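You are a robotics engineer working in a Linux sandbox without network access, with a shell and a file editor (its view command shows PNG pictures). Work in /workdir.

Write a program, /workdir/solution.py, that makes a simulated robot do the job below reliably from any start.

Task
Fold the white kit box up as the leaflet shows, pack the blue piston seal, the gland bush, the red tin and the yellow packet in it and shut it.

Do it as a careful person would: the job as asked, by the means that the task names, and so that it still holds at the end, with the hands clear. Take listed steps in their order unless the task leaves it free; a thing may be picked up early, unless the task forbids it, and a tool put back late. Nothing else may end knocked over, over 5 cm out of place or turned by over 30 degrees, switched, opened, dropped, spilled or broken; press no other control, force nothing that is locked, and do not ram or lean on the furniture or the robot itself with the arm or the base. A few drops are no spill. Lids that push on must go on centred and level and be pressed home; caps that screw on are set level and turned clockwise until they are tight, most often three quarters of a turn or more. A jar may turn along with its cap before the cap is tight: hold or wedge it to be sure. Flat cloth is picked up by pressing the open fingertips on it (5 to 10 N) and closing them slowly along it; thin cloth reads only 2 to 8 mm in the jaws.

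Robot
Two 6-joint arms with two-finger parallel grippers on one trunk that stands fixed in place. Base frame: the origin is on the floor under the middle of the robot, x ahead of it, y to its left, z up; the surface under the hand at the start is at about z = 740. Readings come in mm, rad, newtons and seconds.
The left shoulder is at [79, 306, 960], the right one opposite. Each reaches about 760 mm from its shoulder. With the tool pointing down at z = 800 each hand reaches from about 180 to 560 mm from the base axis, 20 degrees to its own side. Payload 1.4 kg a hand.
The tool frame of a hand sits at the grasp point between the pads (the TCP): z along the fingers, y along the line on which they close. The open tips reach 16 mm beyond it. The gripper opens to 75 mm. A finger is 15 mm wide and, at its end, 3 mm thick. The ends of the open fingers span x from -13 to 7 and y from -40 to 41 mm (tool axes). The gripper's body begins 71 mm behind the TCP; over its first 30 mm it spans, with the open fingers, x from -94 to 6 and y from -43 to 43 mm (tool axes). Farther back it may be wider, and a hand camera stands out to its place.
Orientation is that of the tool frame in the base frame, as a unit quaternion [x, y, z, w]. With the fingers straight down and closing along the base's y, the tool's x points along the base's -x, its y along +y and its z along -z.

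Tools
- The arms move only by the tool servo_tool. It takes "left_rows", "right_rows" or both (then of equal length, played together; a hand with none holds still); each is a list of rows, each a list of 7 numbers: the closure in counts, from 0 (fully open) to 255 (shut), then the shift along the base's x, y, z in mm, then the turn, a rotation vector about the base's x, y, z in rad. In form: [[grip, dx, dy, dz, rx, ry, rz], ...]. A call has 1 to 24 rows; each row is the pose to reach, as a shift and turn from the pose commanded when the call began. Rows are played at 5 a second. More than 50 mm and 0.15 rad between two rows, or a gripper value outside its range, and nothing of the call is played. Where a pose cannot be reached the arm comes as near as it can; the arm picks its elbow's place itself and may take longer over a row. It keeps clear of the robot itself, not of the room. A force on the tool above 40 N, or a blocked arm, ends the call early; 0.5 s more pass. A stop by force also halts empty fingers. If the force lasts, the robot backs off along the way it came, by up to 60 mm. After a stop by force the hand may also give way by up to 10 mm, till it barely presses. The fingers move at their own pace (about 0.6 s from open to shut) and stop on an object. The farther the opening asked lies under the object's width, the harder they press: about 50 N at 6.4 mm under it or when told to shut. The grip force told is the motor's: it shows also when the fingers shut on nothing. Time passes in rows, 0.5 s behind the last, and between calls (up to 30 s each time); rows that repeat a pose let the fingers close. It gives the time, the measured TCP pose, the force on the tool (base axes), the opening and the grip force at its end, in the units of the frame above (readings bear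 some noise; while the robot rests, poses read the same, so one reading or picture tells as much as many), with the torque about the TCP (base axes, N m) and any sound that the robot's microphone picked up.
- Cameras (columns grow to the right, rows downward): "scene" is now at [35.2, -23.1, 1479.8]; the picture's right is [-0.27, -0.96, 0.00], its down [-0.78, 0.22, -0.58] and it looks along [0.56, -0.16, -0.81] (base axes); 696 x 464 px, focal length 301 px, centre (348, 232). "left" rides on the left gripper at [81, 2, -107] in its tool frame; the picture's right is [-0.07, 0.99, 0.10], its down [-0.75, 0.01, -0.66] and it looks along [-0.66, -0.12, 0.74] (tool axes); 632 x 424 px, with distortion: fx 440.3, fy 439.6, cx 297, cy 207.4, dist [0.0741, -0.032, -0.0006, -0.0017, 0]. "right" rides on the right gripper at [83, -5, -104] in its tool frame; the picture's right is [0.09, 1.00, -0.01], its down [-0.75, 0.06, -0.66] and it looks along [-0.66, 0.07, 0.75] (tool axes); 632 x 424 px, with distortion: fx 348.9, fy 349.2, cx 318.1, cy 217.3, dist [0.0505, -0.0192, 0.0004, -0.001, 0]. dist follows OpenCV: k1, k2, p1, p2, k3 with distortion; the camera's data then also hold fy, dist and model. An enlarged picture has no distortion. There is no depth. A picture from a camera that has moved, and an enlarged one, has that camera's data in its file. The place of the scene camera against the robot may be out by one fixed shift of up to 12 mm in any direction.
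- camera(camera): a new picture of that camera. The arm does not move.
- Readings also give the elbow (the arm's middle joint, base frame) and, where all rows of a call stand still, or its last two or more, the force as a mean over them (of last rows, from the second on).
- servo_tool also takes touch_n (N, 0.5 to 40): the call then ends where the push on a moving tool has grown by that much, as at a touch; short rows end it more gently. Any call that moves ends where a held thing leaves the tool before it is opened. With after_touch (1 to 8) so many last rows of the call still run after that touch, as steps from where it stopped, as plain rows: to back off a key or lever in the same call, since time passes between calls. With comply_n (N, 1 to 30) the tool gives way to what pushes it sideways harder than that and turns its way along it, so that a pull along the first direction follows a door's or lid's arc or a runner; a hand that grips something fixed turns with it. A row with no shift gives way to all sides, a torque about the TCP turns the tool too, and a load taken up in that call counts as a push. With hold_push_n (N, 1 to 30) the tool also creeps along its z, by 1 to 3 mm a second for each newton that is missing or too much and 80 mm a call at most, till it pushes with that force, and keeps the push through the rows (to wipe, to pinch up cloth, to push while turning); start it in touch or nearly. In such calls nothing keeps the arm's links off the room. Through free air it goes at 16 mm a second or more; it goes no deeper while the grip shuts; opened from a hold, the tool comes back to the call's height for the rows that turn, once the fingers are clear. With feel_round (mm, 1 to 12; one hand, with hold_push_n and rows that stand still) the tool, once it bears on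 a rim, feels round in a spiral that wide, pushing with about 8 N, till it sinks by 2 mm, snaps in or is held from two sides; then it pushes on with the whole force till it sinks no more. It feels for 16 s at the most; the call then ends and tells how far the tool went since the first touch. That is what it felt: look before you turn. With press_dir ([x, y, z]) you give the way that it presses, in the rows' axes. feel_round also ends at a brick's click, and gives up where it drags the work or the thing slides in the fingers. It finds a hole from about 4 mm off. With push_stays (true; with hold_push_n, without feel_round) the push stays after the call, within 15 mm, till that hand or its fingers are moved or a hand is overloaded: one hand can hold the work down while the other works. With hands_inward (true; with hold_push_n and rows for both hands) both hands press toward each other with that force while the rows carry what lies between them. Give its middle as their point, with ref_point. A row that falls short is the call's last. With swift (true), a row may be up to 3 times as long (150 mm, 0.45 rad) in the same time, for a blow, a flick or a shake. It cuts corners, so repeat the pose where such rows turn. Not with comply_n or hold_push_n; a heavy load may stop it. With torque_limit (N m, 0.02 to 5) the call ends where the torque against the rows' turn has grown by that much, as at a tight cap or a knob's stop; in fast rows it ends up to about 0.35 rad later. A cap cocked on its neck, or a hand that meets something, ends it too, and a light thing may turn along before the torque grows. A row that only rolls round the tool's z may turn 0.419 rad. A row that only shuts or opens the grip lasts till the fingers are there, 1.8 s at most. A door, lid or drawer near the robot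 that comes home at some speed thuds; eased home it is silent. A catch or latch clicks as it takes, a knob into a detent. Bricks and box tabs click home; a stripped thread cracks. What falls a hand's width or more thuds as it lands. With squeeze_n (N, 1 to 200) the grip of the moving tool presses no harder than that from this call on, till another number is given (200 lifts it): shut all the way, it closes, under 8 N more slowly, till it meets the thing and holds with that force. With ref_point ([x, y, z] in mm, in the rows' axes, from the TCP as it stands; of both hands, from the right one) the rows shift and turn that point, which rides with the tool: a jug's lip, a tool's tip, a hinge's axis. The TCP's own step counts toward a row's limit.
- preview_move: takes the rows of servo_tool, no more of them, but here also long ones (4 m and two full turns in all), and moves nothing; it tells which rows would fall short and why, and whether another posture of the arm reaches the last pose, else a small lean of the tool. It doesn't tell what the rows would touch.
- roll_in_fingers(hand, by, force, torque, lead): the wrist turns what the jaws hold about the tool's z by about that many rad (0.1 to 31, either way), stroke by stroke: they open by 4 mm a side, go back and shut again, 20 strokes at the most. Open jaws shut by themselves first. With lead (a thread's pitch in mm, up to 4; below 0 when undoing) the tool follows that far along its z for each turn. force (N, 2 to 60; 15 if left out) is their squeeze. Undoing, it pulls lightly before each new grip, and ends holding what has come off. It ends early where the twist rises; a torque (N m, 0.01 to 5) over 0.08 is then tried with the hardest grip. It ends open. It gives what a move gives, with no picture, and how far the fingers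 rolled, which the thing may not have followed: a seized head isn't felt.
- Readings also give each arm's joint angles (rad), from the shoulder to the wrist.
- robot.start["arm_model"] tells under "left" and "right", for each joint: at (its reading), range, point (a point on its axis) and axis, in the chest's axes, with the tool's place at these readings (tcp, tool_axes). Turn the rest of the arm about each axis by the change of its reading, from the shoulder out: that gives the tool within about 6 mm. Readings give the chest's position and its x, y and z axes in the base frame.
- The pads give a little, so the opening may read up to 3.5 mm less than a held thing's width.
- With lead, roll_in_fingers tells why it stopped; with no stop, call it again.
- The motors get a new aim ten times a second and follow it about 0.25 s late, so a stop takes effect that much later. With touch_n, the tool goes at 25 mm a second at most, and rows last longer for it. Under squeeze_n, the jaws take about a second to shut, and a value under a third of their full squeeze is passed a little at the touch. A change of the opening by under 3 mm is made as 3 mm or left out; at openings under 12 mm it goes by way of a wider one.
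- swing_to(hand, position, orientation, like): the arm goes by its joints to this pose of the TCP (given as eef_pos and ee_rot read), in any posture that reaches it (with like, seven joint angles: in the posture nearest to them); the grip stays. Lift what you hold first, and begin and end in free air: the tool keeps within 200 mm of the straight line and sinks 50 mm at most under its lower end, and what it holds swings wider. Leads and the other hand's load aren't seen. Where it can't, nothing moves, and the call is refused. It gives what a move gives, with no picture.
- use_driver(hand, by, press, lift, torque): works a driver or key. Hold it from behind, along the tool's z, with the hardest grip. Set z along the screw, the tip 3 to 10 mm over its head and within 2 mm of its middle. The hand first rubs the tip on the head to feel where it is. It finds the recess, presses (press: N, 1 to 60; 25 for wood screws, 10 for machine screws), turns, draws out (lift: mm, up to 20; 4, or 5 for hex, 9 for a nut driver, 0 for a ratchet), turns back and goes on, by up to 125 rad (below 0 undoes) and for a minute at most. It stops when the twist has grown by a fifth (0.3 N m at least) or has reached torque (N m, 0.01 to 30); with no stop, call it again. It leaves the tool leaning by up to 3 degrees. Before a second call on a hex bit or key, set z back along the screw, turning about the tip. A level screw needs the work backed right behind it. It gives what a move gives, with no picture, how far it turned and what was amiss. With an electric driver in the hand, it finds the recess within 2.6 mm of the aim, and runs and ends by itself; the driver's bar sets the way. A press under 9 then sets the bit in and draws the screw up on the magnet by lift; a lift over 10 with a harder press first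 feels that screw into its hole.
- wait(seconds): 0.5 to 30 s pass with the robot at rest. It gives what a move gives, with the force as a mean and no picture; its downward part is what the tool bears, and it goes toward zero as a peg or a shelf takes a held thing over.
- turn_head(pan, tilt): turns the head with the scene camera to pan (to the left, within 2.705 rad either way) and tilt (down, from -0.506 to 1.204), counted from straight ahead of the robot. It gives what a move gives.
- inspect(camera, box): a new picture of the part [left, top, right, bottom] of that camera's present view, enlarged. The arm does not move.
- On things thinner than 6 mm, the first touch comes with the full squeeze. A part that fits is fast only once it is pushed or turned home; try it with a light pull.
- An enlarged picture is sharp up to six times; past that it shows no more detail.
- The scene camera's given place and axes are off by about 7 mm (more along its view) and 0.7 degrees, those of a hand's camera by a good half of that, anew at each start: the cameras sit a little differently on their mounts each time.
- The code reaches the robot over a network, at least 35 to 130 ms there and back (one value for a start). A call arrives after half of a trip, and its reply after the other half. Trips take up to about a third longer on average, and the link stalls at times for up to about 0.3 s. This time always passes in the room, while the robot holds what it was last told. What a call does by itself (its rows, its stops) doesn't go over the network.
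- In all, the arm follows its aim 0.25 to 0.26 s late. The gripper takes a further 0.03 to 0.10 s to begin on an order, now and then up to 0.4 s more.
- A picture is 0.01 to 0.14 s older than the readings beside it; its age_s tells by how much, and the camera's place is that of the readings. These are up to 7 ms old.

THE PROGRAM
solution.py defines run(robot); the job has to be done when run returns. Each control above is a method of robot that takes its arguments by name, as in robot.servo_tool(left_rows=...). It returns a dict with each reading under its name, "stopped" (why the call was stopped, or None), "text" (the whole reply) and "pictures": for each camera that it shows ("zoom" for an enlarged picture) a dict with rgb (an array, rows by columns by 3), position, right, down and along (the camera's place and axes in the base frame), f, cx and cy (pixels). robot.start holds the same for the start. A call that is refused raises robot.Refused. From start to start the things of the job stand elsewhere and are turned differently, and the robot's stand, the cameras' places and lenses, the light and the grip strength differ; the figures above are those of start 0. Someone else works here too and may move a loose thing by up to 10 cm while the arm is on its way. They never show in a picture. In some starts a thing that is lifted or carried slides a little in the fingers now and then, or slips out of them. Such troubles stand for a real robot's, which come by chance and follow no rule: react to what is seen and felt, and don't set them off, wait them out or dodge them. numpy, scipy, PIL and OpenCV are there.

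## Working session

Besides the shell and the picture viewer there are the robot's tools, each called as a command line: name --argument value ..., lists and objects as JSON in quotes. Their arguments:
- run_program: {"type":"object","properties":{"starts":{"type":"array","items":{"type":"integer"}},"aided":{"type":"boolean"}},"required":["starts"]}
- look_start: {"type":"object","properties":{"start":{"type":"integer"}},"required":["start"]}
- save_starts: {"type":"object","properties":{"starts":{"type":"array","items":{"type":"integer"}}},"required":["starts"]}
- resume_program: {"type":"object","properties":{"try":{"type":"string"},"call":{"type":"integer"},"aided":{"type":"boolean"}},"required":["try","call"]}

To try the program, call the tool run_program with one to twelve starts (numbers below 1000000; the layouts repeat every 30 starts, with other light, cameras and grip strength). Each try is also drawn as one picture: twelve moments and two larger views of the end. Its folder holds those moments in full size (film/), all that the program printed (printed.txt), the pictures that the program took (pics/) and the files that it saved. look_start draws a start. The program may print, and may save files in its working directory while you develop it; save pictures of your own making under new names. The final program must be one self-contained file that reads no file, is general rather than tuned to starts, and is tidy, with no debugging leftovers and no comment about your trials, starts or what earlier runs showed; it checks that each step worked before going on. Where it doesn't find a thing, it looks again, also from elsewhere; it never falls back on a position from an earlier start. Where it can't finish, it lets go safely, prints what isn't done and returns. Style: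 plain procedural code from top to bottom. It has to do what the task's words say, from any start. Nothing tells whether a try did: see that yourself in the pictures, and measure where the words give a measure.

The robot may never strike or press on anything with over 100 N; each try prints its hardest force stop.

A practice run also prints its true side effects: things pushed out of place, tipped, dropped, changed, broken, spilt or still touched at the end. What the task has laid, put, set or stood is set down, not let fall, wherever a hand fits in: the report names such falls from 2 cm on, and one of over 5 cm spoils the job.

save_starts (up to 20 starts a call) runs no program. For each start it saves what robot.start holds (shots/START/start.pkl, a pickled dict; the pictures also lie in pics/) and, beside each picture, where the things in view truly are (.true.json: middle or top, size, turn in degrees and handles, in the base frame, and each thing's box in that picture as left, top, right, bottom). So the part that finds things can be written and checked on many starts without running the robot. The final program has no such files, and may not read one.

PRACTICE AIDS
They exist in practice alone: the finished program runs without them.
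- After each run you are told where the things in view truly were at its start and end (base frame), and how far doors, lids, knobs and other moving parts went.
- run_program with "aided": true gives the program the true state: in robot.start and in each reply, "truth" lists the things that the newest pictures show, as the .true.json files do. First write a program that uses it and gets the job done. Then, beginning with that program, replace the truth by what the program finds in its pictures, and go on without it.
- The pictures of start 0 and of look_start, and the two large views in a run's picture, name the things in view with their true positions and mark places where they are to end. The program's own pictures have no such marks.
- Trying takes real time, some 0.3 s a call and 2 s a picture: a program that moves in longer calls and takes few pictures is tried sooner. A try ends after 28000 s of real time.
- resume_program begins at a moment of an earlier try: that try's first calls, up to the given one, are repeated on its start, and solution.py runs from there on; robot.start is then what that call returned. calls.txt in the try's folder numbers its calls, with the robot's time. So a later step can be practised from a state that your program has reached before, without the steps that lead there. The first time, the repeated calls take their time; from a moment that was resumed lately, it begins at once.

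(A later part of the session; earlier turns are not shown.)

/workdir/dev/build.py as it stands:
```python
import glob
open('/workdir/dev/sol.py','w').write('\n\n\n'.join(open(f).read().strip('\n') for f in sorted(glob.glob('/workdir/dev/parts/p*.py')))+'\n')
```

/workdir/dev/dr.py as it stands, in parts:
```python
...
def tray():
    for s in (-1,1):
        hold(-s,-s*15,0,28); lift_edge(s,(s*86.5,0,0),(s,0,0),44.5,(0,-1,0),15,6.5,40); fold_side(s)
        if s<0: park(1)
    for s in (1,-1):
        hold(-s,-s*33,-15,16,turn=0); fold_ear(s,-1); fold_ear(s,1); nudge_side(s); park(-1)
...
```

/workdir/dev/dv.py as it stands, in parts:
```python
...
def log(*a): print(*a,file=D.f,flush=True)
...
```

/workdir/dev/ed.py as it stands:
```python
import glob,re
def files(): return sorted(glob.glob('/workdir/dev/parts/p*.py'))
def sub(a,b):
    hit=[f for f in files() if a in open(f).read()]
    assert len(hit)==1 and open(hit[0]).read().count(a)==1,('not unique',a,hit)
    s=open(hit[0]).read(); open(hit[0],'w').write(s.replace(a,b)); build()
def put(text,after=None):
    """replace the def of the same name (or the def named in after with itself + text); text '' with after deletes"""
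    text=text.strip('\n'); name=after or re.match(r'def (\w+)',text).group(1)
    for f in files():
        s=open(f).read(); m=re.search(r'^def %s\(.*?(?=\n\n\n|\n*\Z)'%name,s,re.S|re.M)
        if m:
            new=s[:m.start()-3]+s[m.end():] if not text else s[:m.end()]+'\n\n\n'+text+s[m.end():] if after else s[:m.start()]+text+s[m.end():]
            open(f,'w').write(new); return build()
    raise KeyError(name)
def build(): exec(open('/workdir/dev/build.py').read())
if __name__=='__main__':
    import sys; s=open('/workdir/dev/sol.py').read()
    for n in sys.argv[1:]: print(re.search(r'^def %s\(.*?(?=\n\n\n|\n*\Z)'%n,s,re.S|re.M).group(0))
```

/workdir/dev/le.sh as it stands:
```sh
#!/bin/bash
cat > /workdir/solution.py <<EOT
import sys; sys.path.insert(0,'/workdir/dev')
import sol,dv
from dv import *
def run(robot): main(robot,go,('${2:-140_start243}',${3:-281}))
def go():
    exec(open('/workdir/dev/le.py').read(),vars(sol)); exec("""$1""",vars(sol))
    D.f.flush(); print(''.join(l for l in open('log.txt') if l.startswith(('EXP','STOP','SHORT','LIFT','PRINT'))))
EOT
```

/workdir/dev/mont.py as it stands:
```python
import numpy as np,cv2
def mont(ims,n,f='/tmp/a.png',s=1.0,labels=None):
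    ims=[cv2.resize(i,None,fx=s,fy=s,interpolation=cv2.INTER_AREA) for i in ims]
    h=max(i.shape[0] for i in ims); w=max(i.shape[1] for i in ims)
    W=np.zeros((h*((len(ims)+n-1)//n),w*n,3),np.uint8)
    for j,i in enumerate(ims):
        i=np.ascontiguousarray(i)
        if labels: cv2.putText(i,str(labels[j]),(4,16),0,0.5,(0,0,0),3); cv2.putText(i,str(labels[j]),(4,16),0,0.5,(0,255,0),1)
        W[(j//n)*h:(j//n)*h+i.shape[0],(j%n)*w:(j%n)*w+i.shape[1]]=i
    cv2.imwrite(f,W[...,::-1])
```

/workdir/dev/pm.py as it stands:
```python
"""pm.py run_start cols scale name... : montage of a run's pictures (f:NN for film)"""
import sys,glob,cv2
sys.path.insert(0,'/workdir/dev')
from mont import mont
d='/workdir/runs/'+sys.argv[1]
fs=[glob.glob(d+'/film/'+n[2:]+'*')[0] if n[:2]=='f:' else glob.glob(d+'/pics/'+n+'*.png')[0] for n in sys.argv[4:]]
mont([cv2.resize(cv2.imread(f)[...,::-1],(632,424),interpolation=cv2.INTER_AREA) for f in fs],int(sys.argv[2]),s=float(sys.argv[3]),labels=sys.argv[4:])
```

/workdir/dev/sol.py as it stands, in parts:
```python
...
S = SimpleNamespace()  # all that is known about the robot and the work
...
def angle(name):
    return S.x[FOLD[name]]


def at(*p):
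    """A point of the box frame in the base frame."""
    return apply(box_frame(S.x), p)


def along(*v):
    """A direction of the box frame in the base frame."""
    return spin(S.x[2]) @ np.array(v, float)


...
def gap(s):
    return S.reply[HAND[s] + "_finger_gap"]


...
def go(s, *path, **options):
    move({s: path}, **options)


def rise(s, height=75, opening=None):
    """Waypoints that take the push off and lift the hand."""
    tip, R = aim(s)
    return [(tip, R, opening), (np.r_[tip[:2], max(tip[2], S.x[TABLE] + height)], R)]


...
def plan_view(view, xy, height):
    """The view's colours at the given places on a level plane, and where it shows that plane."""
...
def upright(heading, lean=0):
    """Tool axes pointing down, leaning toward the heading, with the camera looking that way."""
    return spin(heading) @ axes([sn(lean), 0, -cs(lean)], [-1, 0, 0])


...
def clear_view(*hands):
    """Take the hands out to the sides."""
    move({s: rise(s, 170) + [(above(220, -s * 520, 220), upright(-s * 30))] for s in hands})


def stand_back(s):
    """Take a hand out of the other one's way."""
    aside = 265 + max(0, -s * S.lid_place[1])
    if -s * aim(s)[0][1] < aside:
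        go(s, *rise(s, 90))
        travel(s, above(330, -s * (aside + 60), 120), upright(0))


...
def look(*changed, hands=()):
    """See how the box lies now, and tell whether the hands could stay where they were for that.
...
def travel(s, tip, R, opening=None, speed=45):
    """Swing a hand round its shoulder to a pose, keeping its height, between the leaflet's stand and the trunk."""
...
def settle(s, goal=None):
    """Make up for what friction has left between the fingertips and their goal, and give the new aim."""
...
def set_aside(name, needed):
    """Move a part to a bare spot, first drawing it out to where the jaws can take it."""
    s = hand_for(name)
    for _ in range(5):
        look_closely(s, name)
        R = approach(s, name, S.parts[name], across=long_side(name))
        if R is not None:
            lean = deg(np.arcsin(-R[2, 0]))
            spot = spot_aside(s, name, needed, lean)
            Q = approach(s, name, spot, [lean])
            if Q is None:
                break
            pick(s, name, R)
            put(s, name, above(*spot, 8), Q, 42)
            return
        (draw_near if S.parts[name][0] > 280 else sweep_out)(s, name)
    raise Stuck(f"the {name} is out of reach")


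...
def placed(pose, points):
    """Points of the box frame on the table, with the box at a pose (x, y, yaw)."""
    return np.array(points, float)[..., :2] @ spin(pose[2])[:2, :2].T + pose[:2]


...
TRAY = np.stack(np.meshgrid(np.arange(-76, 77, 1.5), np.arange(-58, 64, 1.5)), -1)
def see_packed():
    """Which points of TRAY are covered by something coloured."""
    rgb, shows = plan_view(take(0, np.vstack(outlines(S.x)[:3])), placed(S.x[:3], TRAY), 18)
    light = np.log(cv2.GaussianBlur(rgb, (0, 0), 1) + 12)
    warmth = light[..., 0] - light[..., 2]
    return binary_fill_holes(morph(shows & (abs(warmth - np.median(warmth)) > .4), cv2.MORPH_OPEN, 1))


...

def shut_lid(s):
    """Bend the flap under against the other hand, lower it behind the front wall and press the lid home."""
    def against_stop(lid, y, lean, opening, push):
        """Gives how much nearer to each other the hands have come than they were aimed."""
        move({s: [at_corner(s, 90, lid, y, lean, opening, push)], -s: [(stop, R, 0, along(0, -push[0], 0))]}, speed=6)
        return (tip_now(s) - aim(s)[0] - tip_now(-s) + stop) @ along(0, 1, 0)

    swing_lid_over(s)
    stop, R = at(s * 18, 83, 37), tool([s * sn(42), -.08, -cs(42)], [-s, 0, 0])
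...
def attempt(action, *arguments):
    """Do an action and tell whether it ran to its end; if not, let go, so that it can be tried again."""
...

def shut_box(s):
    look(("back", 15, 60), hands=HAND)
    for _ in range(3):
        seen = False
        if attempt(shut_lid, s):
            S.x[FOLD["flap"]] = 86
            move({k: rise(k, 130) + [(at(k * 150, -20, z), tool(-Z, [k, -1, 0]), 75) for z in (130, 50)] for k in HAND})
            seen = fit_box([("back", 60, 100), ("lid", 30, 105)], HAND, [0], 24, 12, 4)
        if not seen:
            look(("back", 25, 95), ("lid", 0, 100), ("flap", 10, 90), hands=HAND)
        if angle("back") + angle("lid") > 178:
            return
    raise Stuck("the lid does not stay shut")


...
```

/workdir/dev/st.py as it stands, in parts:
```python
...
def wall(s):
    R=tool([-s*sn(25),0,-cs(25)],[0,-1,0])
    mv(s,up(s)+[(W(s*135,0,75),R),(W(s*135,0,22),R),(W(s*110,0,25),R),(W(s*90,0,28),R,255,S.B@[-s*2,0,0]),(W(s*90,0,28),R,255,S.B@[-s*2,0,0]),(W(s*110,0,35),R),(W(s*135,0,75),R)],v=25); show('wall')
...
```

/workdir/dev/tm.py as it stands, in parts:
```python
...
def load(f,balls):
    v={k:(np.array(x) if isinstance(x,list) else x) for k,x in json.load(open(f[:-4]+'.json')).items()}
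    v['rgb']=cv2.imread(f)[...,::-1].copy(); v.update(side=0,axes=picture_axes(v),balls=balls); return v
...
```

View /tmp/a.png

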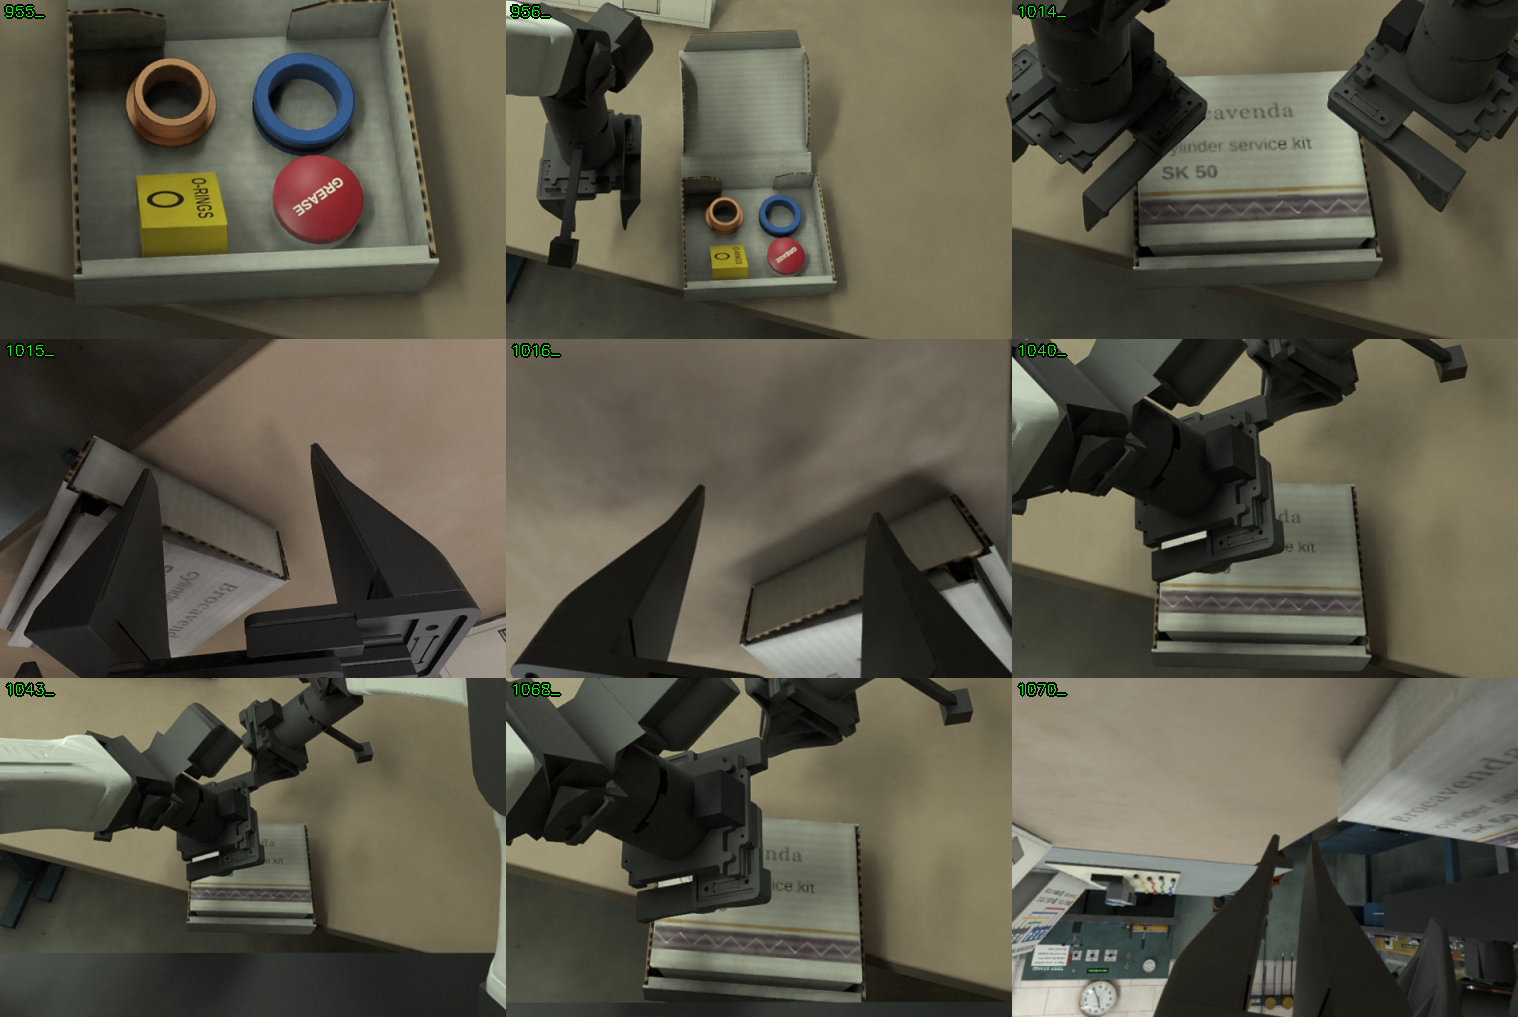

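```bash
cd /workdir; python3 dev/ed.py packet_stance lay_flat see_packed carry_in put draw_off | cut -c1-130; grep -n "packet_stance\|lay_flat" solution.py; sed -n '/^def run/,$p' solution.py; grep -n "packet_stance" -B6 -A6 solution.py | tail -16 | cut -c1-130; sed -n 875,903p runs/152_start243/calls.txt | grep -v preview | tr '\n' ';'
```

```text
def packet_stance(hull, eye):
    """The place of a packet that has this outline in the plan view from an eye, on whichever face it may lie."""
    ways, fits = np.array([spin(a)[:2, 0] for a in range(0, 360, 15)]).T, []
    for (a, b, height), heading in product([(29.5, 21.5, FLAT), (29.5, 9, 43), (21.5, 9, 59)], range(0, 180, 5)):
        place = np.r_[hull.mean(0), heading, height]
        for _ in range(3):
            corners = placed(place, list(product((-a, a), (-b, b)))) - eye[:2]
            shown = np.vstack([eye[:2] + corners * (1 + (z - 9) / (eye[2] - S.x[TABLE] - z)) for z in (0, height)])
            miss = (hull @ ways).max(0) - (shown @ ways).max(0)
            place[:2] += ways @ miss / 14
        fits.append((miss.std() + abs(miss.mean()) / 4, place))
    return min(fits, key=lambda fit: fit[0])[1]
def lay_flat(s, name):
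    """Tip over a part that stands on a narrow face, with a sideways stroke of the shut fingertips."""
    place = S.parts[name]
    R, tip = approach(s, name, place, across=place[2]), above(*place[:2], 32)
    if R is None:
        raise Stuck(f"the {name} is out of reach")
    way = max([k * spin(place[2])[:, 1] for k in (-1, 1)], key=lambda way: free_room()[cells(tip + 60 * way)])
    start = tip - np.clip(free_room()[cells(tip)] - 12, 14, 30) * way
    travel(s, start + 45 * Z, R, 0)
    go(s, (start, R), (tip + 22 * way, R), (tip + 22 * way + 45 * Z, R), speed=10)
    S.parts[name] = np.r_[place[:2] + 35 * way[:2], place[2], FLAT]
def see_packed():
    """Which points of TRAY are covered by something coloured."""
    rgb, shows = plan_view(take(0, np.vstack(outlines(S.x)[:3])), placed(S.x[:3], TRAY), 18)
    light = np.log(cv2.GaussianBlur(rgb, (0, 0), 1) + 12)
    warmth = light[..., 0] - light[..., 2]
    return binary_fill_holes(morph(shows & (abs(warmth - np.median(warmth)) > .4), cv2.MORPH_OPEN, 1))
def carry_in(name, spot):
    """Take a part from the table and set it down in the tray."""
    s, (x, y) = hand_for(name), spot
    lean = 15 * (y > 0)
    stand_back(-s)
    look_closely(s, name)
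    for _ in range(3):
        if from_box()[cells(S.parts[name])] < 60:
            draw_off(s, name)
            look_closely(s, name)
    if approach(s, name, S.parts[name], [lean], long_side(name), 100) is None:
        set_aside(name, work_room(S.x))
        look_closely(s, name)
    R = approach(s, name, S.parts[name], [lean], long_side(name))
    if R is None:
        raise Stuck(f"the {name} is out of reach")
    pick(s, name, R)
    go(s, *rise(s, 42), speed=20)
    beside = max((at(s * 185, ahead, 48) for ahead in (-10, 10, 30)), key=lambda p: min(S.top[cells(p)], 30))
    travel(s, beside, upright(S.x[2] + 90, lean), speed=30)
    check_grip(s, name)
    look()
    put(s, name, at(x, y, 11), upright(S.x[2] + 90, lean), 64, along(0, 7 * (y < 0), 0))
    go(s, (at(s * 185, -10, 80), aim(s)[1]))
def put(s, name, tip, R, height, shove=0):
    """Carry a part at a height to its place, lower it, shove it along by so much, set it down and let go."""
    go(s, *rise(s, height), speed=20)
    travel(s, above(*tip[:2], height), R, speed=30)
    check_grip(s, name)
    go(s, (np.r_[settle(s)[:2], tip[2] + 24], R), speed=15)
    down = settle(s, tip + 24 * Z) - 22 * Z
    check_grip(s, name)
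    go(s, (down, R), (down + shove, R), speed=8)
    down = settle(s, tip + shove + 2 * Z) - 2 * Z
    go(s, *[(down, R, 0, -2.5 * Z)] * 2)
    check_grip(s, name)
    go(s, *[(down, R, min(75, gap(s) + 14))] * 3, squeeze_n=200)
    del S.held[s]
    go(s, *rise(s, 75), speed=20)
    S.parts[name] = np.array([*tip[:2], bearing_of(R[:, 0]), FLAT])
def draw_off(s, name):
    """Draw a part away from the tray's wall, with the shut fingertips on its top or in its hole."""
    place, R = S.parts[name][:2], upright(S.x[2] + 90, 10)
    way = np.r_[bare_spot(name, place) - place, 0]
    tip = above(*place, 13 if name == PACKET else 10) + 3 * unit(way)
    travel(s, tip + 55 * Z, R, 0)
    go(s, (tip + 22 * Z, R), speed=12)
    tip = settle(s) - 22 * Z
    go(s, *[(tip + u * way + up * Z, R) for u, up in [(0, 0), (1, 0), (.93, 20), (.93, 60)]], speed=10)
    S.parts[name][:2] += .85 * way[:2]
934:def packet_stance(hull, eye):
991:        places[found[PACKET]] = packet_stance(hulls[found[PACKET]], eye)
1106:def lay_flat(s, name):
1142:            lay_flat(s, name)
def run(robot):
    begin(robot)
    left_to_do = ["fold the box", *[f"pack the {name}" for name in SPOTS], "shut the box"]
    try:
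        survey()
        make_room()
        calibrate()
        fold_box()
        left_to_do.pop(0)
        for name in SPOTS:
            pack(name)
            left_to_do.pop(0)
        shut_box(-1)
        print("The box is folded, packed and shut.")
    except (Stuck, robot.Refused) as trouble:
        print(f"Gave up because {trouble}. Not done: {', '.join(left_to_do)}.")
        let_go()
    attempt(clear_view, -1, 1)
939-        for _ in range(3):
940-            corners = placed(place, list(product((-a, a), (-b, b)))) - eye[:2]
--
985-            hulls.append(hull[:, 0])
986-            odd = np.clip(-S.top[cells(centre)] / 40, 0, 1.5) + 1 - shows[mask].mean()
987-            doubts.append([norm((looks - usual) / spread) + odd for usual, spread in kinds])
988-    doubts = np.vstack([*doubts, np.full((4, 4), 4.5)])
989-    found = {list(PARTS)[k]: i for i, k in zip(*linear_sum_assignment(doubts)) if i < len(places)}
990-    if PACKET in S.fallen & set(found):
991:        places[found[PACKET]] = packet_stance(hulls[found[PACKET]], eye)
992-    return {name: places[i] for name, i in found.items()}
993-
994-
995-def find_parts(names):
996-    """Look for parts on the table: from the head, then with the hands out of the way, then from the hands."""
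997-    missing = set(names)
875 797.4 s servo_tool;877 798.6 s servo_tool;879 800.5 s servo_tool;880 800.6 s inspect;882 802.0 s servo_tool;884 803.9 s servo_tool;886 805.0 s servo_tool;888 805.9 s servo_tool;890 807.5 s servo_tool;892 808.4 s servo_tool;894 809.3 s servo_tool;896 810.3 s servo_tool;898 811.6 s servo_tool;900 813.3 s servo_tool;902 815.0 s servo_tool;903 815.0 s inspect;
```

```bash
cd /workdir && python3 dev/pm.py 152_start243 2 0.8 912_ 931_; python3 dev/ed.py plan_view upright settle check_grip | cut -c1-130; cat dev/fin2.py; python3 - <<'EOF'
import pickle
print(sorted(pickle.load(open('/workdir/runs/140_start243/states.pkl','rb')))[-8:])
EOF
tail -12 runs/140_start243/log.txt | cut -c1-150
```

```text
def plan_view(view, xy, height):
    """The view's colours at the given places on a level plane, and where it shows that plane."""
    eye, R = camera_pose(view, S.x)
    P = np.concatenate([xy, np.full(xy.shape[:2] + (1,), S.x[TABLE] + height)], -1)
    u = project(view, eye, R, P).astype(np.float32)
    shows = in_picture(view, u, 1) & ((P - eye) @ R[:, 2] > 30)
    shows[shows] = ~hidden(view, eye, P[shows])
    return cv2.remap(view["rgb"].astype(np.float32), u[..., 0], u[..., 1], cv2.INTER_LINEAR), shows
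def upright(heading, lean=0):
    """Tool axes pointing down, leaning toward the heading, with the camera looking that way."""
    return spin(heading) @ axes([sn(lean), 0, -cs(lean)], [-1, 0, 0])
def settle(s, goal=None):
    """Make up for what friction has left between the fingertips and their goal, and give the new aim."""
    tip, R = aim(s)
    goal = tip if goal is None else goal
    for _ in range(2):
        if norm(goal - tip_now(s)) > 2.5:
            tip = tip + np.clip(.8 * (goal - tip_now(s)), -6, 6)
            go(s, (tip, R))
    return tip
def check_grip(s, name):
    if not 24 < gap(s) < 68:
        S.fallen.add(name)
        raise Stuck(f"the {name} is not in the jaws")
import sys,glob,os,cv2,numpy as np
ds=sum([sorted(glob.glob('/workdir/runs/%s_start*'%a)) for a in sys.argv[1:]],[])
def grid(ims,c):
    while len(ims)%c: ims.append(np.zeros_like(ims[0]))
    return np.vstack([np.hstack(ims[i:i+c]) for i in range(0,len(ims),c)])
key=lambda f:int(os.path.basename(f).split('_')[0])
for tag,k in (('in',-3),('shut',-1)):
    ims=[]
    for d in ds:
        fs=sorted(glob.glob(d+'/pics/*zoom.png'),key=key)
        im=cv2.resize(cv2.imread(fs[k]),(360,240),interpolation=cv2.INTER_AREA)
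        cv2.putText(im,d[-3:],(4,20),0,.7,(0,255,0),2); ims.append(im)
    cv2.imwrite(f'/tmp/{tag}.png',grid(ims,5 if len(ds)>12 else 4))
[708, 739, 794, 854, 884, 932, 954, 1013]
884 look t816 0.82 [ 0.2 -4.9 -1. ]
898 put [308.9 -96.8 178.   18. ] [313. -94. 112.]
911 close y [ 4.4 -0.5] [159.44, 18.0]
927 pick t849 [340, -57, -91, 0]  | l e[ 0 -7 -4] F[0 1 2] g41
932 look t852 0.85 [ 0.2 -4.8 -1. ]
948 put [316.5 -24.  178.   18. ] [317. -23. 179.]
954 look t864 0.76 [ 0.1 -4.9 -1. ] B32/35
SHORT 999 ['shut_lid'] l row 3: the arm would meet the other arm; short by 7.0 mm and 0.017 rad; another posture of
SHORT 1000 ['shut_lid'] l row 3: the arm would meet the other arm; short by 7.0 mm and 0.017 rad; another posture of
1006 shut_lid t916 [333, -54, -91, 0] I92 B89 Lid95 Fl84 | l e[ 2  4 -1] F[-1 -1  1] g65
PRINT The box is folded, packed and shut.
1013 end real1132 t926 [333, -54, -91, 0] 
```

View /tmp/a.png

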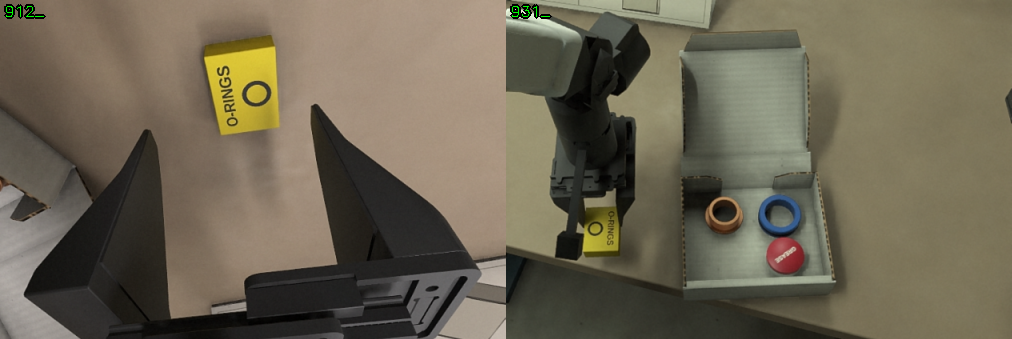

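```bash
cd /workdir && cat > /tmp/fx.py <<'EOF'
import sys,glob,pickle,os; sys.path.insert(0,'/workdir/dev')
import dv,sol,numpy as np
from sol import *
out=[]
for d in sum([sorted(glob.glob('/workdir/runs/%d_start*'%b)) for b in (125,127,128,133,140)],[]):
    b,st=os.path.basename(d).split('_start')
    V=[v for v in dv.load(int(b),st) if v['side']==0]
    if 'shut.' not in open(d+'/log.txt').read(): continue
    v=V[-3]; S.x=v['x']; sol.take=lambda *a:v
    m=sol.see_packed(); _,shows=plan_view(v,placed(S.x[:3],TRAY),18)
    f=lambda k:TRAY[(k.sum(1)>5).argmax(),0,1]
    out.append('%s:%.0f/%.0f/%.0f'%(st,f(m&(TRAY[...,0]<0)),f(m&(TRAY[...,0]>0)),f(shows)))
print(*out)
EOF
timeout 500 python3 /tmp/fx.py; python3 dev/ed.py pick stand_back clear_view travel pack | cut -c1-130
```

```text
170:-43/-44/-58 173:-54/-44/-58 174:-48/-44/-58 175:-48/-44/-58 176:-48/-38/-58 178:-49/-42/-58 179:-46/-48/-58 180:-46/-46/-58 181:-48/-43/-58 182:-48/-42/-58 184:-49/-43/-58 185:-42/-36/-58 187:-46/-38/-58 188:-49/-49/-58 189:-42/-44/-58 190:-49/-42/-58 191:-44/-43/-58 192:-46/-38/-58 193:-46/-44/-58 194:-50/-38/-58 195:-46/-38/-58 197:-49/-42/-58 150:-46/-43/-58 154:-44/-46/-58 180:-43/-43/-58 184:-49/-44/-58 207:-50/-46/-58 208:-48/-38/-58 209:-49/-43/-58 211:-46/-43/-58 212:-44/-37/-58 215:-43/-42/-58 217:-49/-46/-58 218:-49/-48/-58 221:-46/-37/-58 229:-50/-38/-58 259:-44/-44/-58 243:-54/-48/-58
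def pick(s, name, R):
    """Set the open fingertips on the table round a part, raise them a little and grip it gently."""
    goal = above(*S.parts[name][:2] - 2 * R[:2, 0], 0)
    travel(s, goal + 55 * Z, R, 75)
    go(s, (goal + 30 * Z, R), speed=12)
    tip = settle(s) - 30 * Z
    go(s, *[(tip + z * Z, R) for z in (12, 7, 3, 0)], (tip, R, 75, -6 * Z), speed=10, ramp=2)
    goal[2] = tip_now(s)[2] + 7
    go(s, (goal + 2 * Z, R), ramp=6)
    tip = settle(s, goal)
    go(s, *[(tip + z * Z, R, 0) for z in (0, 0, 0, 0, 0, 0, 0, 1, 2, 3)], squeeze_n=9)
    check_grip(s, name)
    S.held[s] = name
def stand_back(s):
    """Take a hand out of the other one's way."""
    aside = 265 + max(0, -s * S.lid_place[1])
    if -s * aim(s)[0][1] < aside:
        go(s, *rise(s, 90))
        travel(s, above(330, -s * (aside + 60), 120), upright(0))
def clear_view(*hands):
    """Take the hands out to the sides."""
    move({s: rise(s, 170) + [(above(220, -s * 520, 220), upright(-s * 30))] for s in hands})
def travel(s, tip, R, opening=None, speed=45):
    """Swing a hand round its shoulder to a pose, keeping its height, between the leaflet's stand and the trunk."""
    path, start, (goal, lean) = [], aim(s)[0], posture(s, tip, R)
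    if lean > 30:
        raise Stuck(f"the {HAND[s]} hand cannot reach {tip.round()}")
    for u in np.linspace(0, 1, 7)[1:]:
        q = S.arm[s]["q"] + u * (goal - S.arm[s]["q"])
        (p, Q, _), balls = true_pose(s, q), arm_balls(s, q)
        way = p[:2] - shoulder(s)
        pulls = np.arange(0, max(1, min(130, norm(way) - 180) * (u < 1)), 10)
        shifts = [np.r_[-pull * unit(way), start[2] + (tip[2] - start[2]) * u - p[2], 0] for pull in pulls]
        p += max(shifts, key=lambda shift: stand_room(balls + shift))[:3]
        while trunk_room(s, p, Q) < 0 and u < 1:
            p[0] += 10
        path.append((p, Q, opening))
    go(s, *path, speed=speed)
def pack(name):
    taken = see_packed()
    for _ in range(6):
        if not attempt(carry_in, name, free_spot(name, taken)):
            clear_view(-1, 1)
            look()
        if see_packed().sum() > taken.sum() + 250:
            return
        find_parts([name])
    raise Stuck(f"the {name} cannot be brought into the box")
```

```bash
cd /workdir/dev && cat > /tmp/e.py <<'EOF'
from ed import *
sub('''def draw_off(s, name):''', '''def ease_back(s, x):
    """Grip what lies or leans against the front wall at x, and move it toward the middle of the tray."""
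    R = upright(S.x[2] + 90)
    stand_back(-s)
    go(s, *rise(s, 85))
    travel(s, at(x, -36, 85), R, 64)
    go(s, (at(x, -36, 60), R), speed=12)
    tip = settle(s) - 48 * Z
    go(s, (tip, R), speed=10)
    go(s, *[(tip, R, 0)] * 7, (tip + along(0, 16, 0), R), speed=6, squeeze_n=9)
    go(s, *[(settle(s), R, min(75, gap(s) + 14))] * 3, squeeze_n=200)
    go(s, *rise(s, 80), (at(s * 185, -10, 80), R), speed=20)


def draw_off(s, name):''')
sub('''def shut_lid(s):''', '''def press_lid(s):
    """Press home a lid whose flap is already behind the front wall."""
    R = upright(S.x[2] + 90)
    stand_back(-s)
    go(s, *rise(s, 110), *[(at(0, -25, z), R, 0) for z in (110, 70, 55, 46)], *[(at(0, -25, 46), R, 0, -16 * Z)] * 2)
    go(s, *rise(s, 130))


def shut_lid(s):''')
sub('''def shut_box(s):
    look(''', '''def make_way_for_flap():
    """See that nothing lies along the front wall, where the lid's flap comes down."""
    for _ in range(4):
        x = TRAY[see_packed() & (TRAY[..., 1] < -56)][:, 0]
        if len(x) < 12:
            return
        s = 1 if np.median(x) > 0 else -1
        if not attempt(ease_back, s, np.clip(np.median(x[s * x > -15]), -42, 42)):
            clear_view(-1, 1)
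        look()


def shut_box(s):
    make_way_for_flap()
    look(''')
sub('''        if attempt(shut_lid, s):''', '''        if attempt(press_lid if angle("back") + angle("lid") > 171 else shut_lid, s):''')
EOF
PYTHONPATH=. python3 /tmp/e.py; cd ..; dev/le.sh 'dv.fold_hooks(); dv.hook("ease_back",lambda r,*a:dv.log("EXP ease",a,dv.D.T["yellow packet"]["centre"],dv.D.T["yellow packet"].get("tilt"),dv.tr())); command_afresh(-1); command_afresh(1); look(("back",15,60),hands=HAND); shut_box(-1); print("shut"); clear_view(-1,1)' 140_start243 954
```

```text
(no output)
```

resume_program --try "152_start243" --call 903 --aided true

```text
start 243: the program ran to its end; ended at 913 s after 95 calls; force stops 0; side effects: none; picture: runs/153_start243/film.png
truly, at the start (base frame, mm): white kit box middle [428.0, -78.0, 732.0], turned -111.0 degrees; blue piston seal middle [380.0, -400.0, 739.0], turned 100.0 degrees; white kit box inside top [429.0, -78.0, 733.0], turned -111.0 degrees; gland bush middle [646.0, 59.0, 740.0], turned -36.0 degrees; red tin middle [365.0, -248.0, 739.0], turned 91.0 degrees; yellow packet middle [439.0, 130.0, 739.0], turned -179.0 degrees; white kit box right side middle [388.0, -179.0, 732.0], turned to 0.0 degrees (shut 90.0, open 0.0); white kit box right front ear middle [296.0, -144.0, 732.0], turned to -0.0 degrees (shut 90.0, open 0.0); white kit box right back ear middle [478.0, -214.0, 732.0], turned to 0.0 degrees (shut 90.0, open 0.0); white kit box front wall middle [337.0, -43.0, 732.0], turned to -0.0 degrees (shut 90.0, open 0.0); white kit box wall top middle [313.0, -33.0, 732.0], turned to -0.0 degrees (shut 90.0, open 0.0); white kit box inner wall middle [289.0, -24.0, 732.0], turned to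 -0.0 degrees (shut 90.0, open 0.0); white kit box back wall middle [518.0, -112.0, 732.0], turned to -0.0 degrees (shut 90.0, open 0.0); white kit box right lid wing middle [570.0, -239.0, 732.0], turned to 0.0 degrees (shut 90.0, open 0.0); white kit box left side middle [467.0, 24.0, 732.0], turned to 0.0 degrees (shut 90.0, open 0.0); white kit box lid middle [603.0, -145.0, 732.0], turned to 0.0 degrees (shut 90.0, open 0.0)
truly, at the end (base frame, mm): white kit box middle [335.0, -59.0, 732.0], turned -88.0 degrees; red tin middle [308.0, -98.0, 742.0], turned 125.0 degrees; yellow packet middle [298.0, -26.0, 742.0], turned -178.0 degrees; white kit box left side middle [332.0, 27.0, 755.0], turned to 90.9 degrees (shut 90.0, open 0.0); white kit box left lid wing middle [335.0, 22.0, 766.0], turned to 93.5 degrees (shut 90.0, open 0.0); white kit box right side middle [338.0, -145.0, 755.0], turned to 90.1 degrees (shut 90.0, open 0.0); white kit box right lid wing middle [341.0, -139.0, 766.0], turned to 94.8 degrees (shut 90.0, open 0.0); white kit box left front ear middle [262.0, -4.0, 754.0], turned to 89.6 degrees (shut 90.0, open 0.0); white kit box right front ear middle [266.0, -119.0, 754.0], turned to 89.6 degrees (shut 90.0, open 0.0); white kit box lid middle [343.0, -59.0, 783.0], turned to 88.5 degrees (shut 90.0, open 0.0); white kit box lid flap middle [272.0, -61.0, 770.0], turned to 89.7 degrees (shut 90.0, open 0.0); white kit box wall top middle [264.0, -62.0, 777.0], turned to 88.8 degrees (shut 90.0, open 0.0); white kit box inner wall middle [268.0, -61.0, 755.0], turned to 90.3 degrees (shut 90.0, open 0.0); white kit box front wall middle [261.0, -62.0, 755.0], turned to 89.3 degrees (shut 90.0, open 0.0); white kit box back wall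 middle [410.0, -56.0, 755.0], turned to 86.8 degrees (shut 90.0, open 0.0)
truly, parts that move: white kit box right side turns from 90 (shut) to 0 (open) degrees: 0 at the start, 0 to 160.7 on the way, 90.1 at the end; white kit box right front ear turns from 90 (shut) to 0 (open) degrees: -0 at the start, -77.8 to 172 on the way, 89.6 at the end; white kit box right back ear turns from 90 (shut) to 0 (open) degrees: 0 at the start, -77.8 to 172 on the way, 89.4 at the end; white kit box front wall turns from 90 (shut) to 0 (open) degrees: -0 at the start, -0 to 90.6 on the way, 89.3 at the end; white kit box wall top turns from 90 (shut) to 0 (open) degrees: -0 at the start, -0 to 97.9 on the way, 88.8 at the end; white kit box inner wall turns from 90 (shut) to 0 (open) degrees: -0 at the start, -1.9 to 108.9 on the way, 90.3 at the end; white kit box back wall turns from 90 (shut) to 0 (open) degrees: -0 at the start, -1.2 to 90.5 on the way, 86.8 at the end; white kit box right lid wing turns from 90 (shut) to 0 (open) degrees: 0 at the start, -0.1 to 172 on the way, 94.8 at the end
```

```bash
cd /workdir && cp dev/good_151.py solution.py; cut -c1-140 runs/153_start243/log.txt; z=$(ls runs/153_start243/pics | grep zoom.png | sort -n | awk -F_ '$1>955{printf "%s_ ",$1}'); python3 dev/pm.py 153_start243 4 0.5 $z
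```

```text
959 look t817 0.80 [ 0.6 -4.4 -1.4] B32/35
963 look t817 0.74 [ 0.4 -4.2 -1.5] B32/35
SHORT 1008 ['shut_lid'] l row 3: the arm would meet the other arm; short by 11.0 mm and 0.035 rad; another posture o
SHORT 1009 ['shut_lid'] l row 3: the arm would meet the other arm; short by 11.0 mm and 0.035 rad; another posture o
1015 shut_lid t870 [335, -59, -88, 0] L91 R90 LF90 RF90 LB89 RB89 F89 T89 I90 B87 Lid88 LW94 RW95 Fl90 | l e[0 5 1] F[ 0 -1  0] g65
1023 look t873 0.53 [ 4.1 -5.1 -1.4] B90/? Lid86/88 Fl58/90
STUCK the lid does not stay shut ['<module>', 'shut_box']
1049 end real135 t913 [335, -59, -88, 0] 
```

View /tmp/a.png

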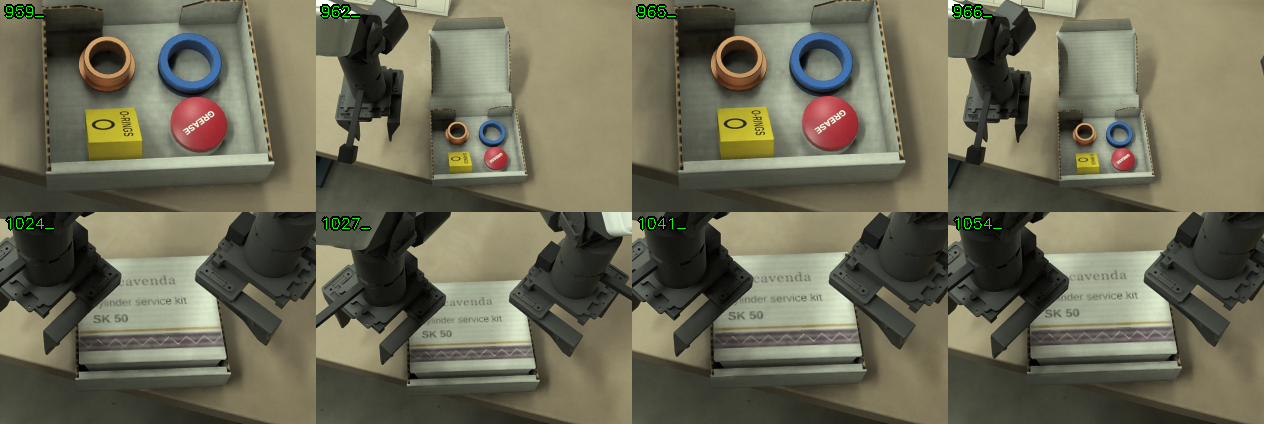

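```bash
cd /workdir && cat > /tmp/fy.py <<'EOF'
import sys; sys.path.insert(0,'/workdir/dev')
import dv,sol,numpy as np,cv2
from sol import *
ims=[]
for b,st,k in ((153,'243',1),(140,'243',-3),(125,'173',-3),(133,'207',-3)):
    v=[v for v in dv.load(b,st) if v['side']==0][k]; S.x=v['x']; sol.take=lambda *a:v
    m=sol.see_packed(); print(b,st,(m&(TRAY[...,0]<0)).sum(1)[:12])
    G=np.stack(np.meshgrid(np.arange(-90,90,.6),np.arange(80,-90,-.6)),-1)
    im=plan_view(v,placed(S.x[:3],G),18)[0].astype(np.uint8)[...,::-1].copy()
    for y in (-50,-58): im[int((80-y)/.6),::4]=(0,0,255)
    ims.append(im)
cv2.imwrite('/tmp/a.png',np.hstack(ims))
EOF
timeout 200 python3 /tmp/fy.py
```

```text
153 243 [ 0  0 26 28 29 30 30 30 30 30 30 30]
140 243 [ 0  0  0 25 27 28 28 28 28 28 28 28]
125 173 [ 0  0  0 26 28 28 28 28 29 29 29 29]
133 207 [ 0  0  0  0  0 26 28 29 29 30 30 30]
```

View /tmp/a.png

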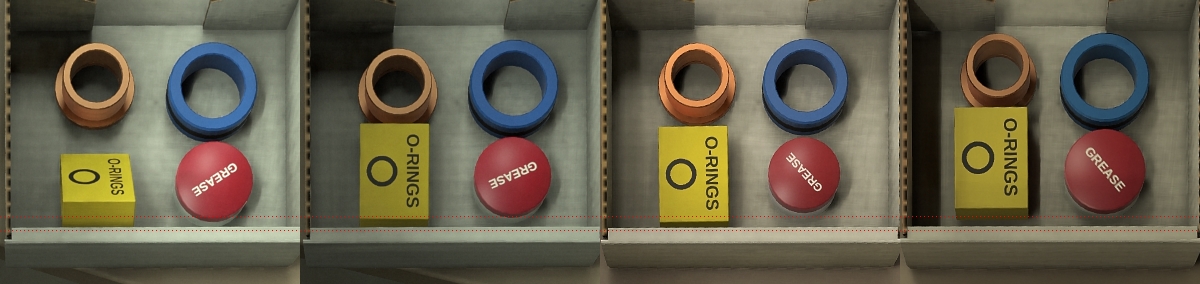

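```bash
cd /workdir/dev && cat > /tmp/e.py <<'EOF'
from ed import *
sub('''    for _ in range(4):
        x = TRAY[see_packed() & (TRAY[..., 1] < -56)][:, 0]''','''    for _ in range(5):
        x = TRAY[see_packed() & (TRAY[..., 1] < -53)][:, 0]''')
sub("(tip + along(0, 16, 0), R), speed=6, squeeze_n=9)","(tip + along(0, 12, 0), R), speed=6, squeeze_n=9)")
EOF
PYTHONPATH=. python3 /tmp/e.py; cd ..; dev/le.sh 'dv.fold_hooks(); dv.hook("ease_back",lambda r,*a:dv.log("EXP ease",a,dv.D.T["yellow packet"]["centre"],dv.D.T["yellow packet"].get("tilt"),dv.tr()[:24])); command_afresh(-1); command_afresh(1); look(("back",15,60),hands=HAND); shut_box(-1); print("shut"); clear_view(-1,1)' 140_start243 954
```

```text
(no output)
```

resume_program --try "152_start243" --call 903 --aided true

```text
start 243: the program ran to its end; ended at 914 s after 104 calls; force stops 0; side effects: none; picture: runs/154_start243/film.png
truly, at the start (base frame, mm): white kit box middle [428.0, -78.0, 732.0], turned -111.0 degrees; blue piston seal middle [380.0, -400.0, 739.0], turned 100.0 degrees; white kit box inside top [429.0, -78.0, 733.0], turned -111.0 degrees; gland bush middle [646.0, 59.0, 740.0], turned -36.0 degrees; red tin middle [365.0, -248.0, 739.0], turned 91.0 degrees; yellow packet middle [439.0, 130.0, 739.0], turned -179.0 degrees; white kit box right side middle [388.0, -179.0, 732.0], turned to 0.0 degrees (shut 90.0, open 0.0); white kit box right front ear middle [296.0, -144.0, 732.0], turned to -0.0 degrees (shut 90.0, open 0.0); white kit box right back ear middle [478.0, -214.0, 732.0], turned to 0.0 degrees (shut 90.0, open 0.0); white kit box front wall middle [337.0, -43.0, 732.0], turned to -0.0 degrees (shut 90.0, open 0.0); white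 kit box wall top middle [313.0, -33.0, 732.0], turned to -0.0 degrees (shut 90.0, open 0.0); white kit box inner wall middle [289.0, -24.0, 732.0], turned to -0.0 degrees (shut 90.0, open 0.0); white kit box back wall middle [518.0, -112.0, 732.0], turned to -0.0 degrees (shut 90.0, open 0.0); white kit box right lid wing middle [570.0, -239.0, 732.0], turned to 0.0 degrees (shut 90.0, open 0.0); white kit box left side middle [467.0, 24.0, 732.0], turned to 0.0 degrees (shut 90.0, open 0.0); white kit box lid middle [603.0, -145.0, 732.0], turned to 0.0 degrees (shut 90.0, open 0.0)
truly, at the end (base frame, mm): white kit box middle [332.0, -59.0, 732.0], turned -88.0 degrees; white kit box inside top [333.0, -59.0, 733.0], turned -88.0 degrees; white kit box right side middle [334.0, -146.0, 755.0], turned to 90.1 degrees (shut 90.0, open 0.0); white kit box right lid wing middle [339.0, -140.0, 757.0], turned to 94.8 degrees (shut 90.0, open 0.0)
truly, parts that move: white kit box right side turns from 90 (shut) to 0 (open) degrees: 0 at the start, 0 to 90.1 on the way, 90.1 at the end; white kit box right front ear turns from 90 (shut) to 0 (open) degrees: -0 at the start, -0 to 89.6 on the way, 89.6 at the end; white kit box right back ear turns from 90 (shut) to 0 (open) degrees: 0 at the start, 0 to 90.1 on the way, 89.4 at the end; white kit box front wall turns from 90 (shut) to 0 (open) degrees: -0 at the start, -0 to 89.4 on the way, 89.4 at the end; white kit box wall top turns from 90 (shut) to 0 (open) degrees: -0 at the start, -0 to 84.9 on the way, 84.9 at the end; white kit box inner wall turns from 90 (shut) to 0 (open) degrees: -0 at the start, -0 to 94.4 on the way, 94.2 at the end; white kit box back wall turns from 90 (shut) to 0 (open) degrees: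 -0 at the start, -0 to 90.5 on the way, 88.7 at the end; white kit box right lid wing turns from 90 (shut) to 0 (open) degrees: 0 at the start, 0 to 95.3 on the way, 94.8 at the end
EXP ease (-1, np.float64(-31.75)) [319.0, -35.0, 742.0] 0 [343, -63, -87, 0] L91 R
EXP ease (-1, np.float64(-28.75)) [332.0, -38.0, 742.0] 0 [343, -63, -87, 0] 
SHORT 1044 ['shut_lid'] l row 3: the arm would meet the other arm; short by 11.0 mm and 0.035 rad; another posture o
SHORT 1045 ['shut_lid'] l row 3: the arm would meet the other arm; short by 11.0 mm and 0.035 rad; another posture o
PRINT shut
```

resume_program --try "140_start243" --call 954 --aided true

```text
start 243: the program ran to its end; ended at 949 s after 88 calls; force stops 0; side effects: none; picture: runs/155_start243/film.png
truly, at the start (base frame, mm): white kit box middle [428.0, -78.0, 732.0], turned -111.0 degrees; blue piston seal middle [380.0, -400.0, 739.0], turned 100.0 degrees; white kit box inside top [429.0, -78.0, 733.0], turned -111.0 degrees; gland bush middle [646.0, 59.0, 740.0], turned -36.0 degrees; red tin middle [365.0, -248.0, 739.0], turned 91.0 degrees; yellow packet middle [439.0, 130.0, 739.0], turned -179.0 degrees; white kit box right side middle [388.0, -179.0, 732.0], turned to 0.0 degrees (shut 90.0, open 0.0); white kit box right front ear middle [296.0, -144.0, 732.0], turned to -0.0 degrees (shut 90.0, open 0.0); white kit box right back ear middle [478.0, -214.0, 732.0], turned to 0.0 degrees (shut 90.0, open 0.0); white kit box front wall middle [337.0, -43.0, 732.0], turned to -0.0 degrees (shut 90.0, open 0.0); white kit box wall top middle [313.0, -33.0, 732.0], turned to -0.0 degrees (shut 90.0, open 0.0); white kit box inner wall middle [289.0, -24.0, 732.0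], turned to -0.0 degrees (shut 90.0, open 0.0); white kit box back wall middle [518.0, -112.0, 732.0], turned to -0.0 degrees (shut 90.0, open 0.0); white kit box right lid wing middle [570.0, -239.0, 732.0], turned to 0.0 degrees (shut 90.0, open 0.0); white kit box left side middle [467.0, 24.0, 732.0], turned to 0.0 degrees (shut 90.0, open 0.0); white kit box lid middle [603.0, -145.0, 732.0], turned to 0.0 degrees (shut 90.0, open 0.0)
truly, at the end (base frame, mm): white kit box middle [332.0, -53.0, 732.0], turned -91.0 degrees; white kit box inside top [334.0, -53.0, 733.0], turned -91.0 degrees; white kit box right side middle [330.0, -140.0, 755.0], turned to 89.9 degrees (shut 90.0, open 0.0)
truly, parts that move: white kit box right side turns from 90 (shut) to 0 (open) degrees: 0 at the start, 0 to 160.7 on the way, 89.9 at the end; white kit box right front ear turns from 90 (shut) to 0 (open) degrees: -0 at the start, -77.8 to 172 on the way, 89.6 at the end; white kit box right back ear turns from 90 (shut) to 0 (open) degrees: 0 at the start, -77.8 to 172 on the way, 89.4 at the end; white kit box front wall turns from 90 (shut) to 0 (open) degrees: -0 at the start, -0 to 90.6 on the way, 89.4 at the end; white kit box wall top turns from 90 (shut) to 0 (open) degrees: -0 at the start, -0 to 97.8 on the way, 86.4 at the end; white kit box inner wall turns from 90 (shut) to 0 (open) degrees: -0 at the start, -1 to 110.3 on the way, 92.6 at the end; white kit box back wall turns from 90 (shut) to 0 (open) degrees: -0 at the start, -1.1 to 90.5 on the way, 87.5 at the end; white kit box right lid wing turns from 90 (shut) to 0 (open) degrees: 0 at the start, -0.1 to 172 on the way, 93.5 at the end
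EXP ease (-1, np.float64(-34.0)) [333.0, -27.0, 745.0] 4 [340, -57, -91, 0] L92 R
SHORT 1028 ['shut_lid'] l row 3: the arm would meet the other arm; short by 9.0 mm and 0.035 rad; another posture of
SHORT 1029 ['shut_lid'] l row 3: the arm would meet the other arm; short by 9.0 mm and 0.035 rad; another posture of
PRINT shut
```

```bash
cd /workdir && cp dev/good_151.py solution.py; grep -h "shut_lid t" runs/15[45]_start243/log.txt | cut -c1-130; python3 - <<'EOF'
import sys; sys.path.insert(0,'/workdir/dev')
import dv,cv2,numpy as np
rows=[]
for b in (154,155):
    V=[v for v in dv.load(b,'243') if v['side']==0]
    ims=[cv2.resize(v['rgb'][...,::-1],(240,160),interpolation=cv2.INTER_AREA) for v in (V[1:-1:2]+V[-1:])[:6]]
    rows.append(np.hstack(ims+[0*ims[0]]*(6-len(ims))))
cv2.imwrite('/tmp/a.png',np.vstack(rows))
EOF
```

```text
1051 shut_lid t903 [332, -59, -88, 0] B89 Lid95 Fl84 | l e[ 1  5 -1] F[-1 -1  1] g65
1035 shut_lid t938 [332, -53, -91, 0] B88 Lid95 Fl84 | l e[0 3 3] F[ 1  0 -2] g65
```

View /tmp/a.png

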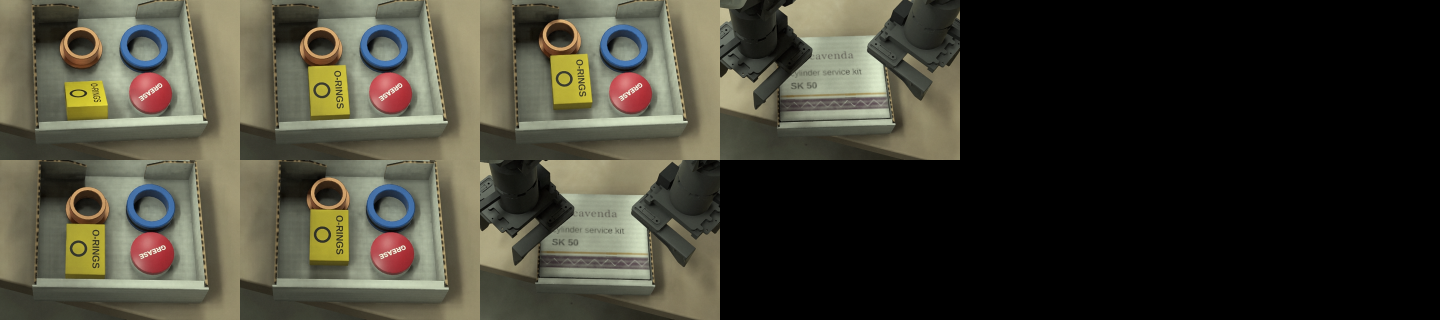

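```bash
cd /workdir/dev && cat > /tmp/e.py <<'EOF'
from ed import *
sub("(tip + along(0, 12, 0), R), speed=6, squeeze_n=9)","(tip + along(0, 8, 0), R), speed=6, squeeze_n=9)")
EOF
PYTHONPATH=. python3 /tmp/e.py; cd ..; cp dev/sol.py dev/cand_157.py; dev/le.sh 'dv.fold_hooks(); dv.hook("ease_back",lambda r,*a:dv.log("EXP ease",a,dv.D.T["yellow packet"]["centre"],dv.D.T["yellow packet"].get("tilt"),dv.tr()[:24])); command_afresh(-1); command_afresh(1); look(("back",15,60),hands=HAND); shut_box(-1); print("shut"); clear_view(-1,1)' 140_start243 954; awk 'length>120' dev/sol.py | wc -l
```

```text
0
```

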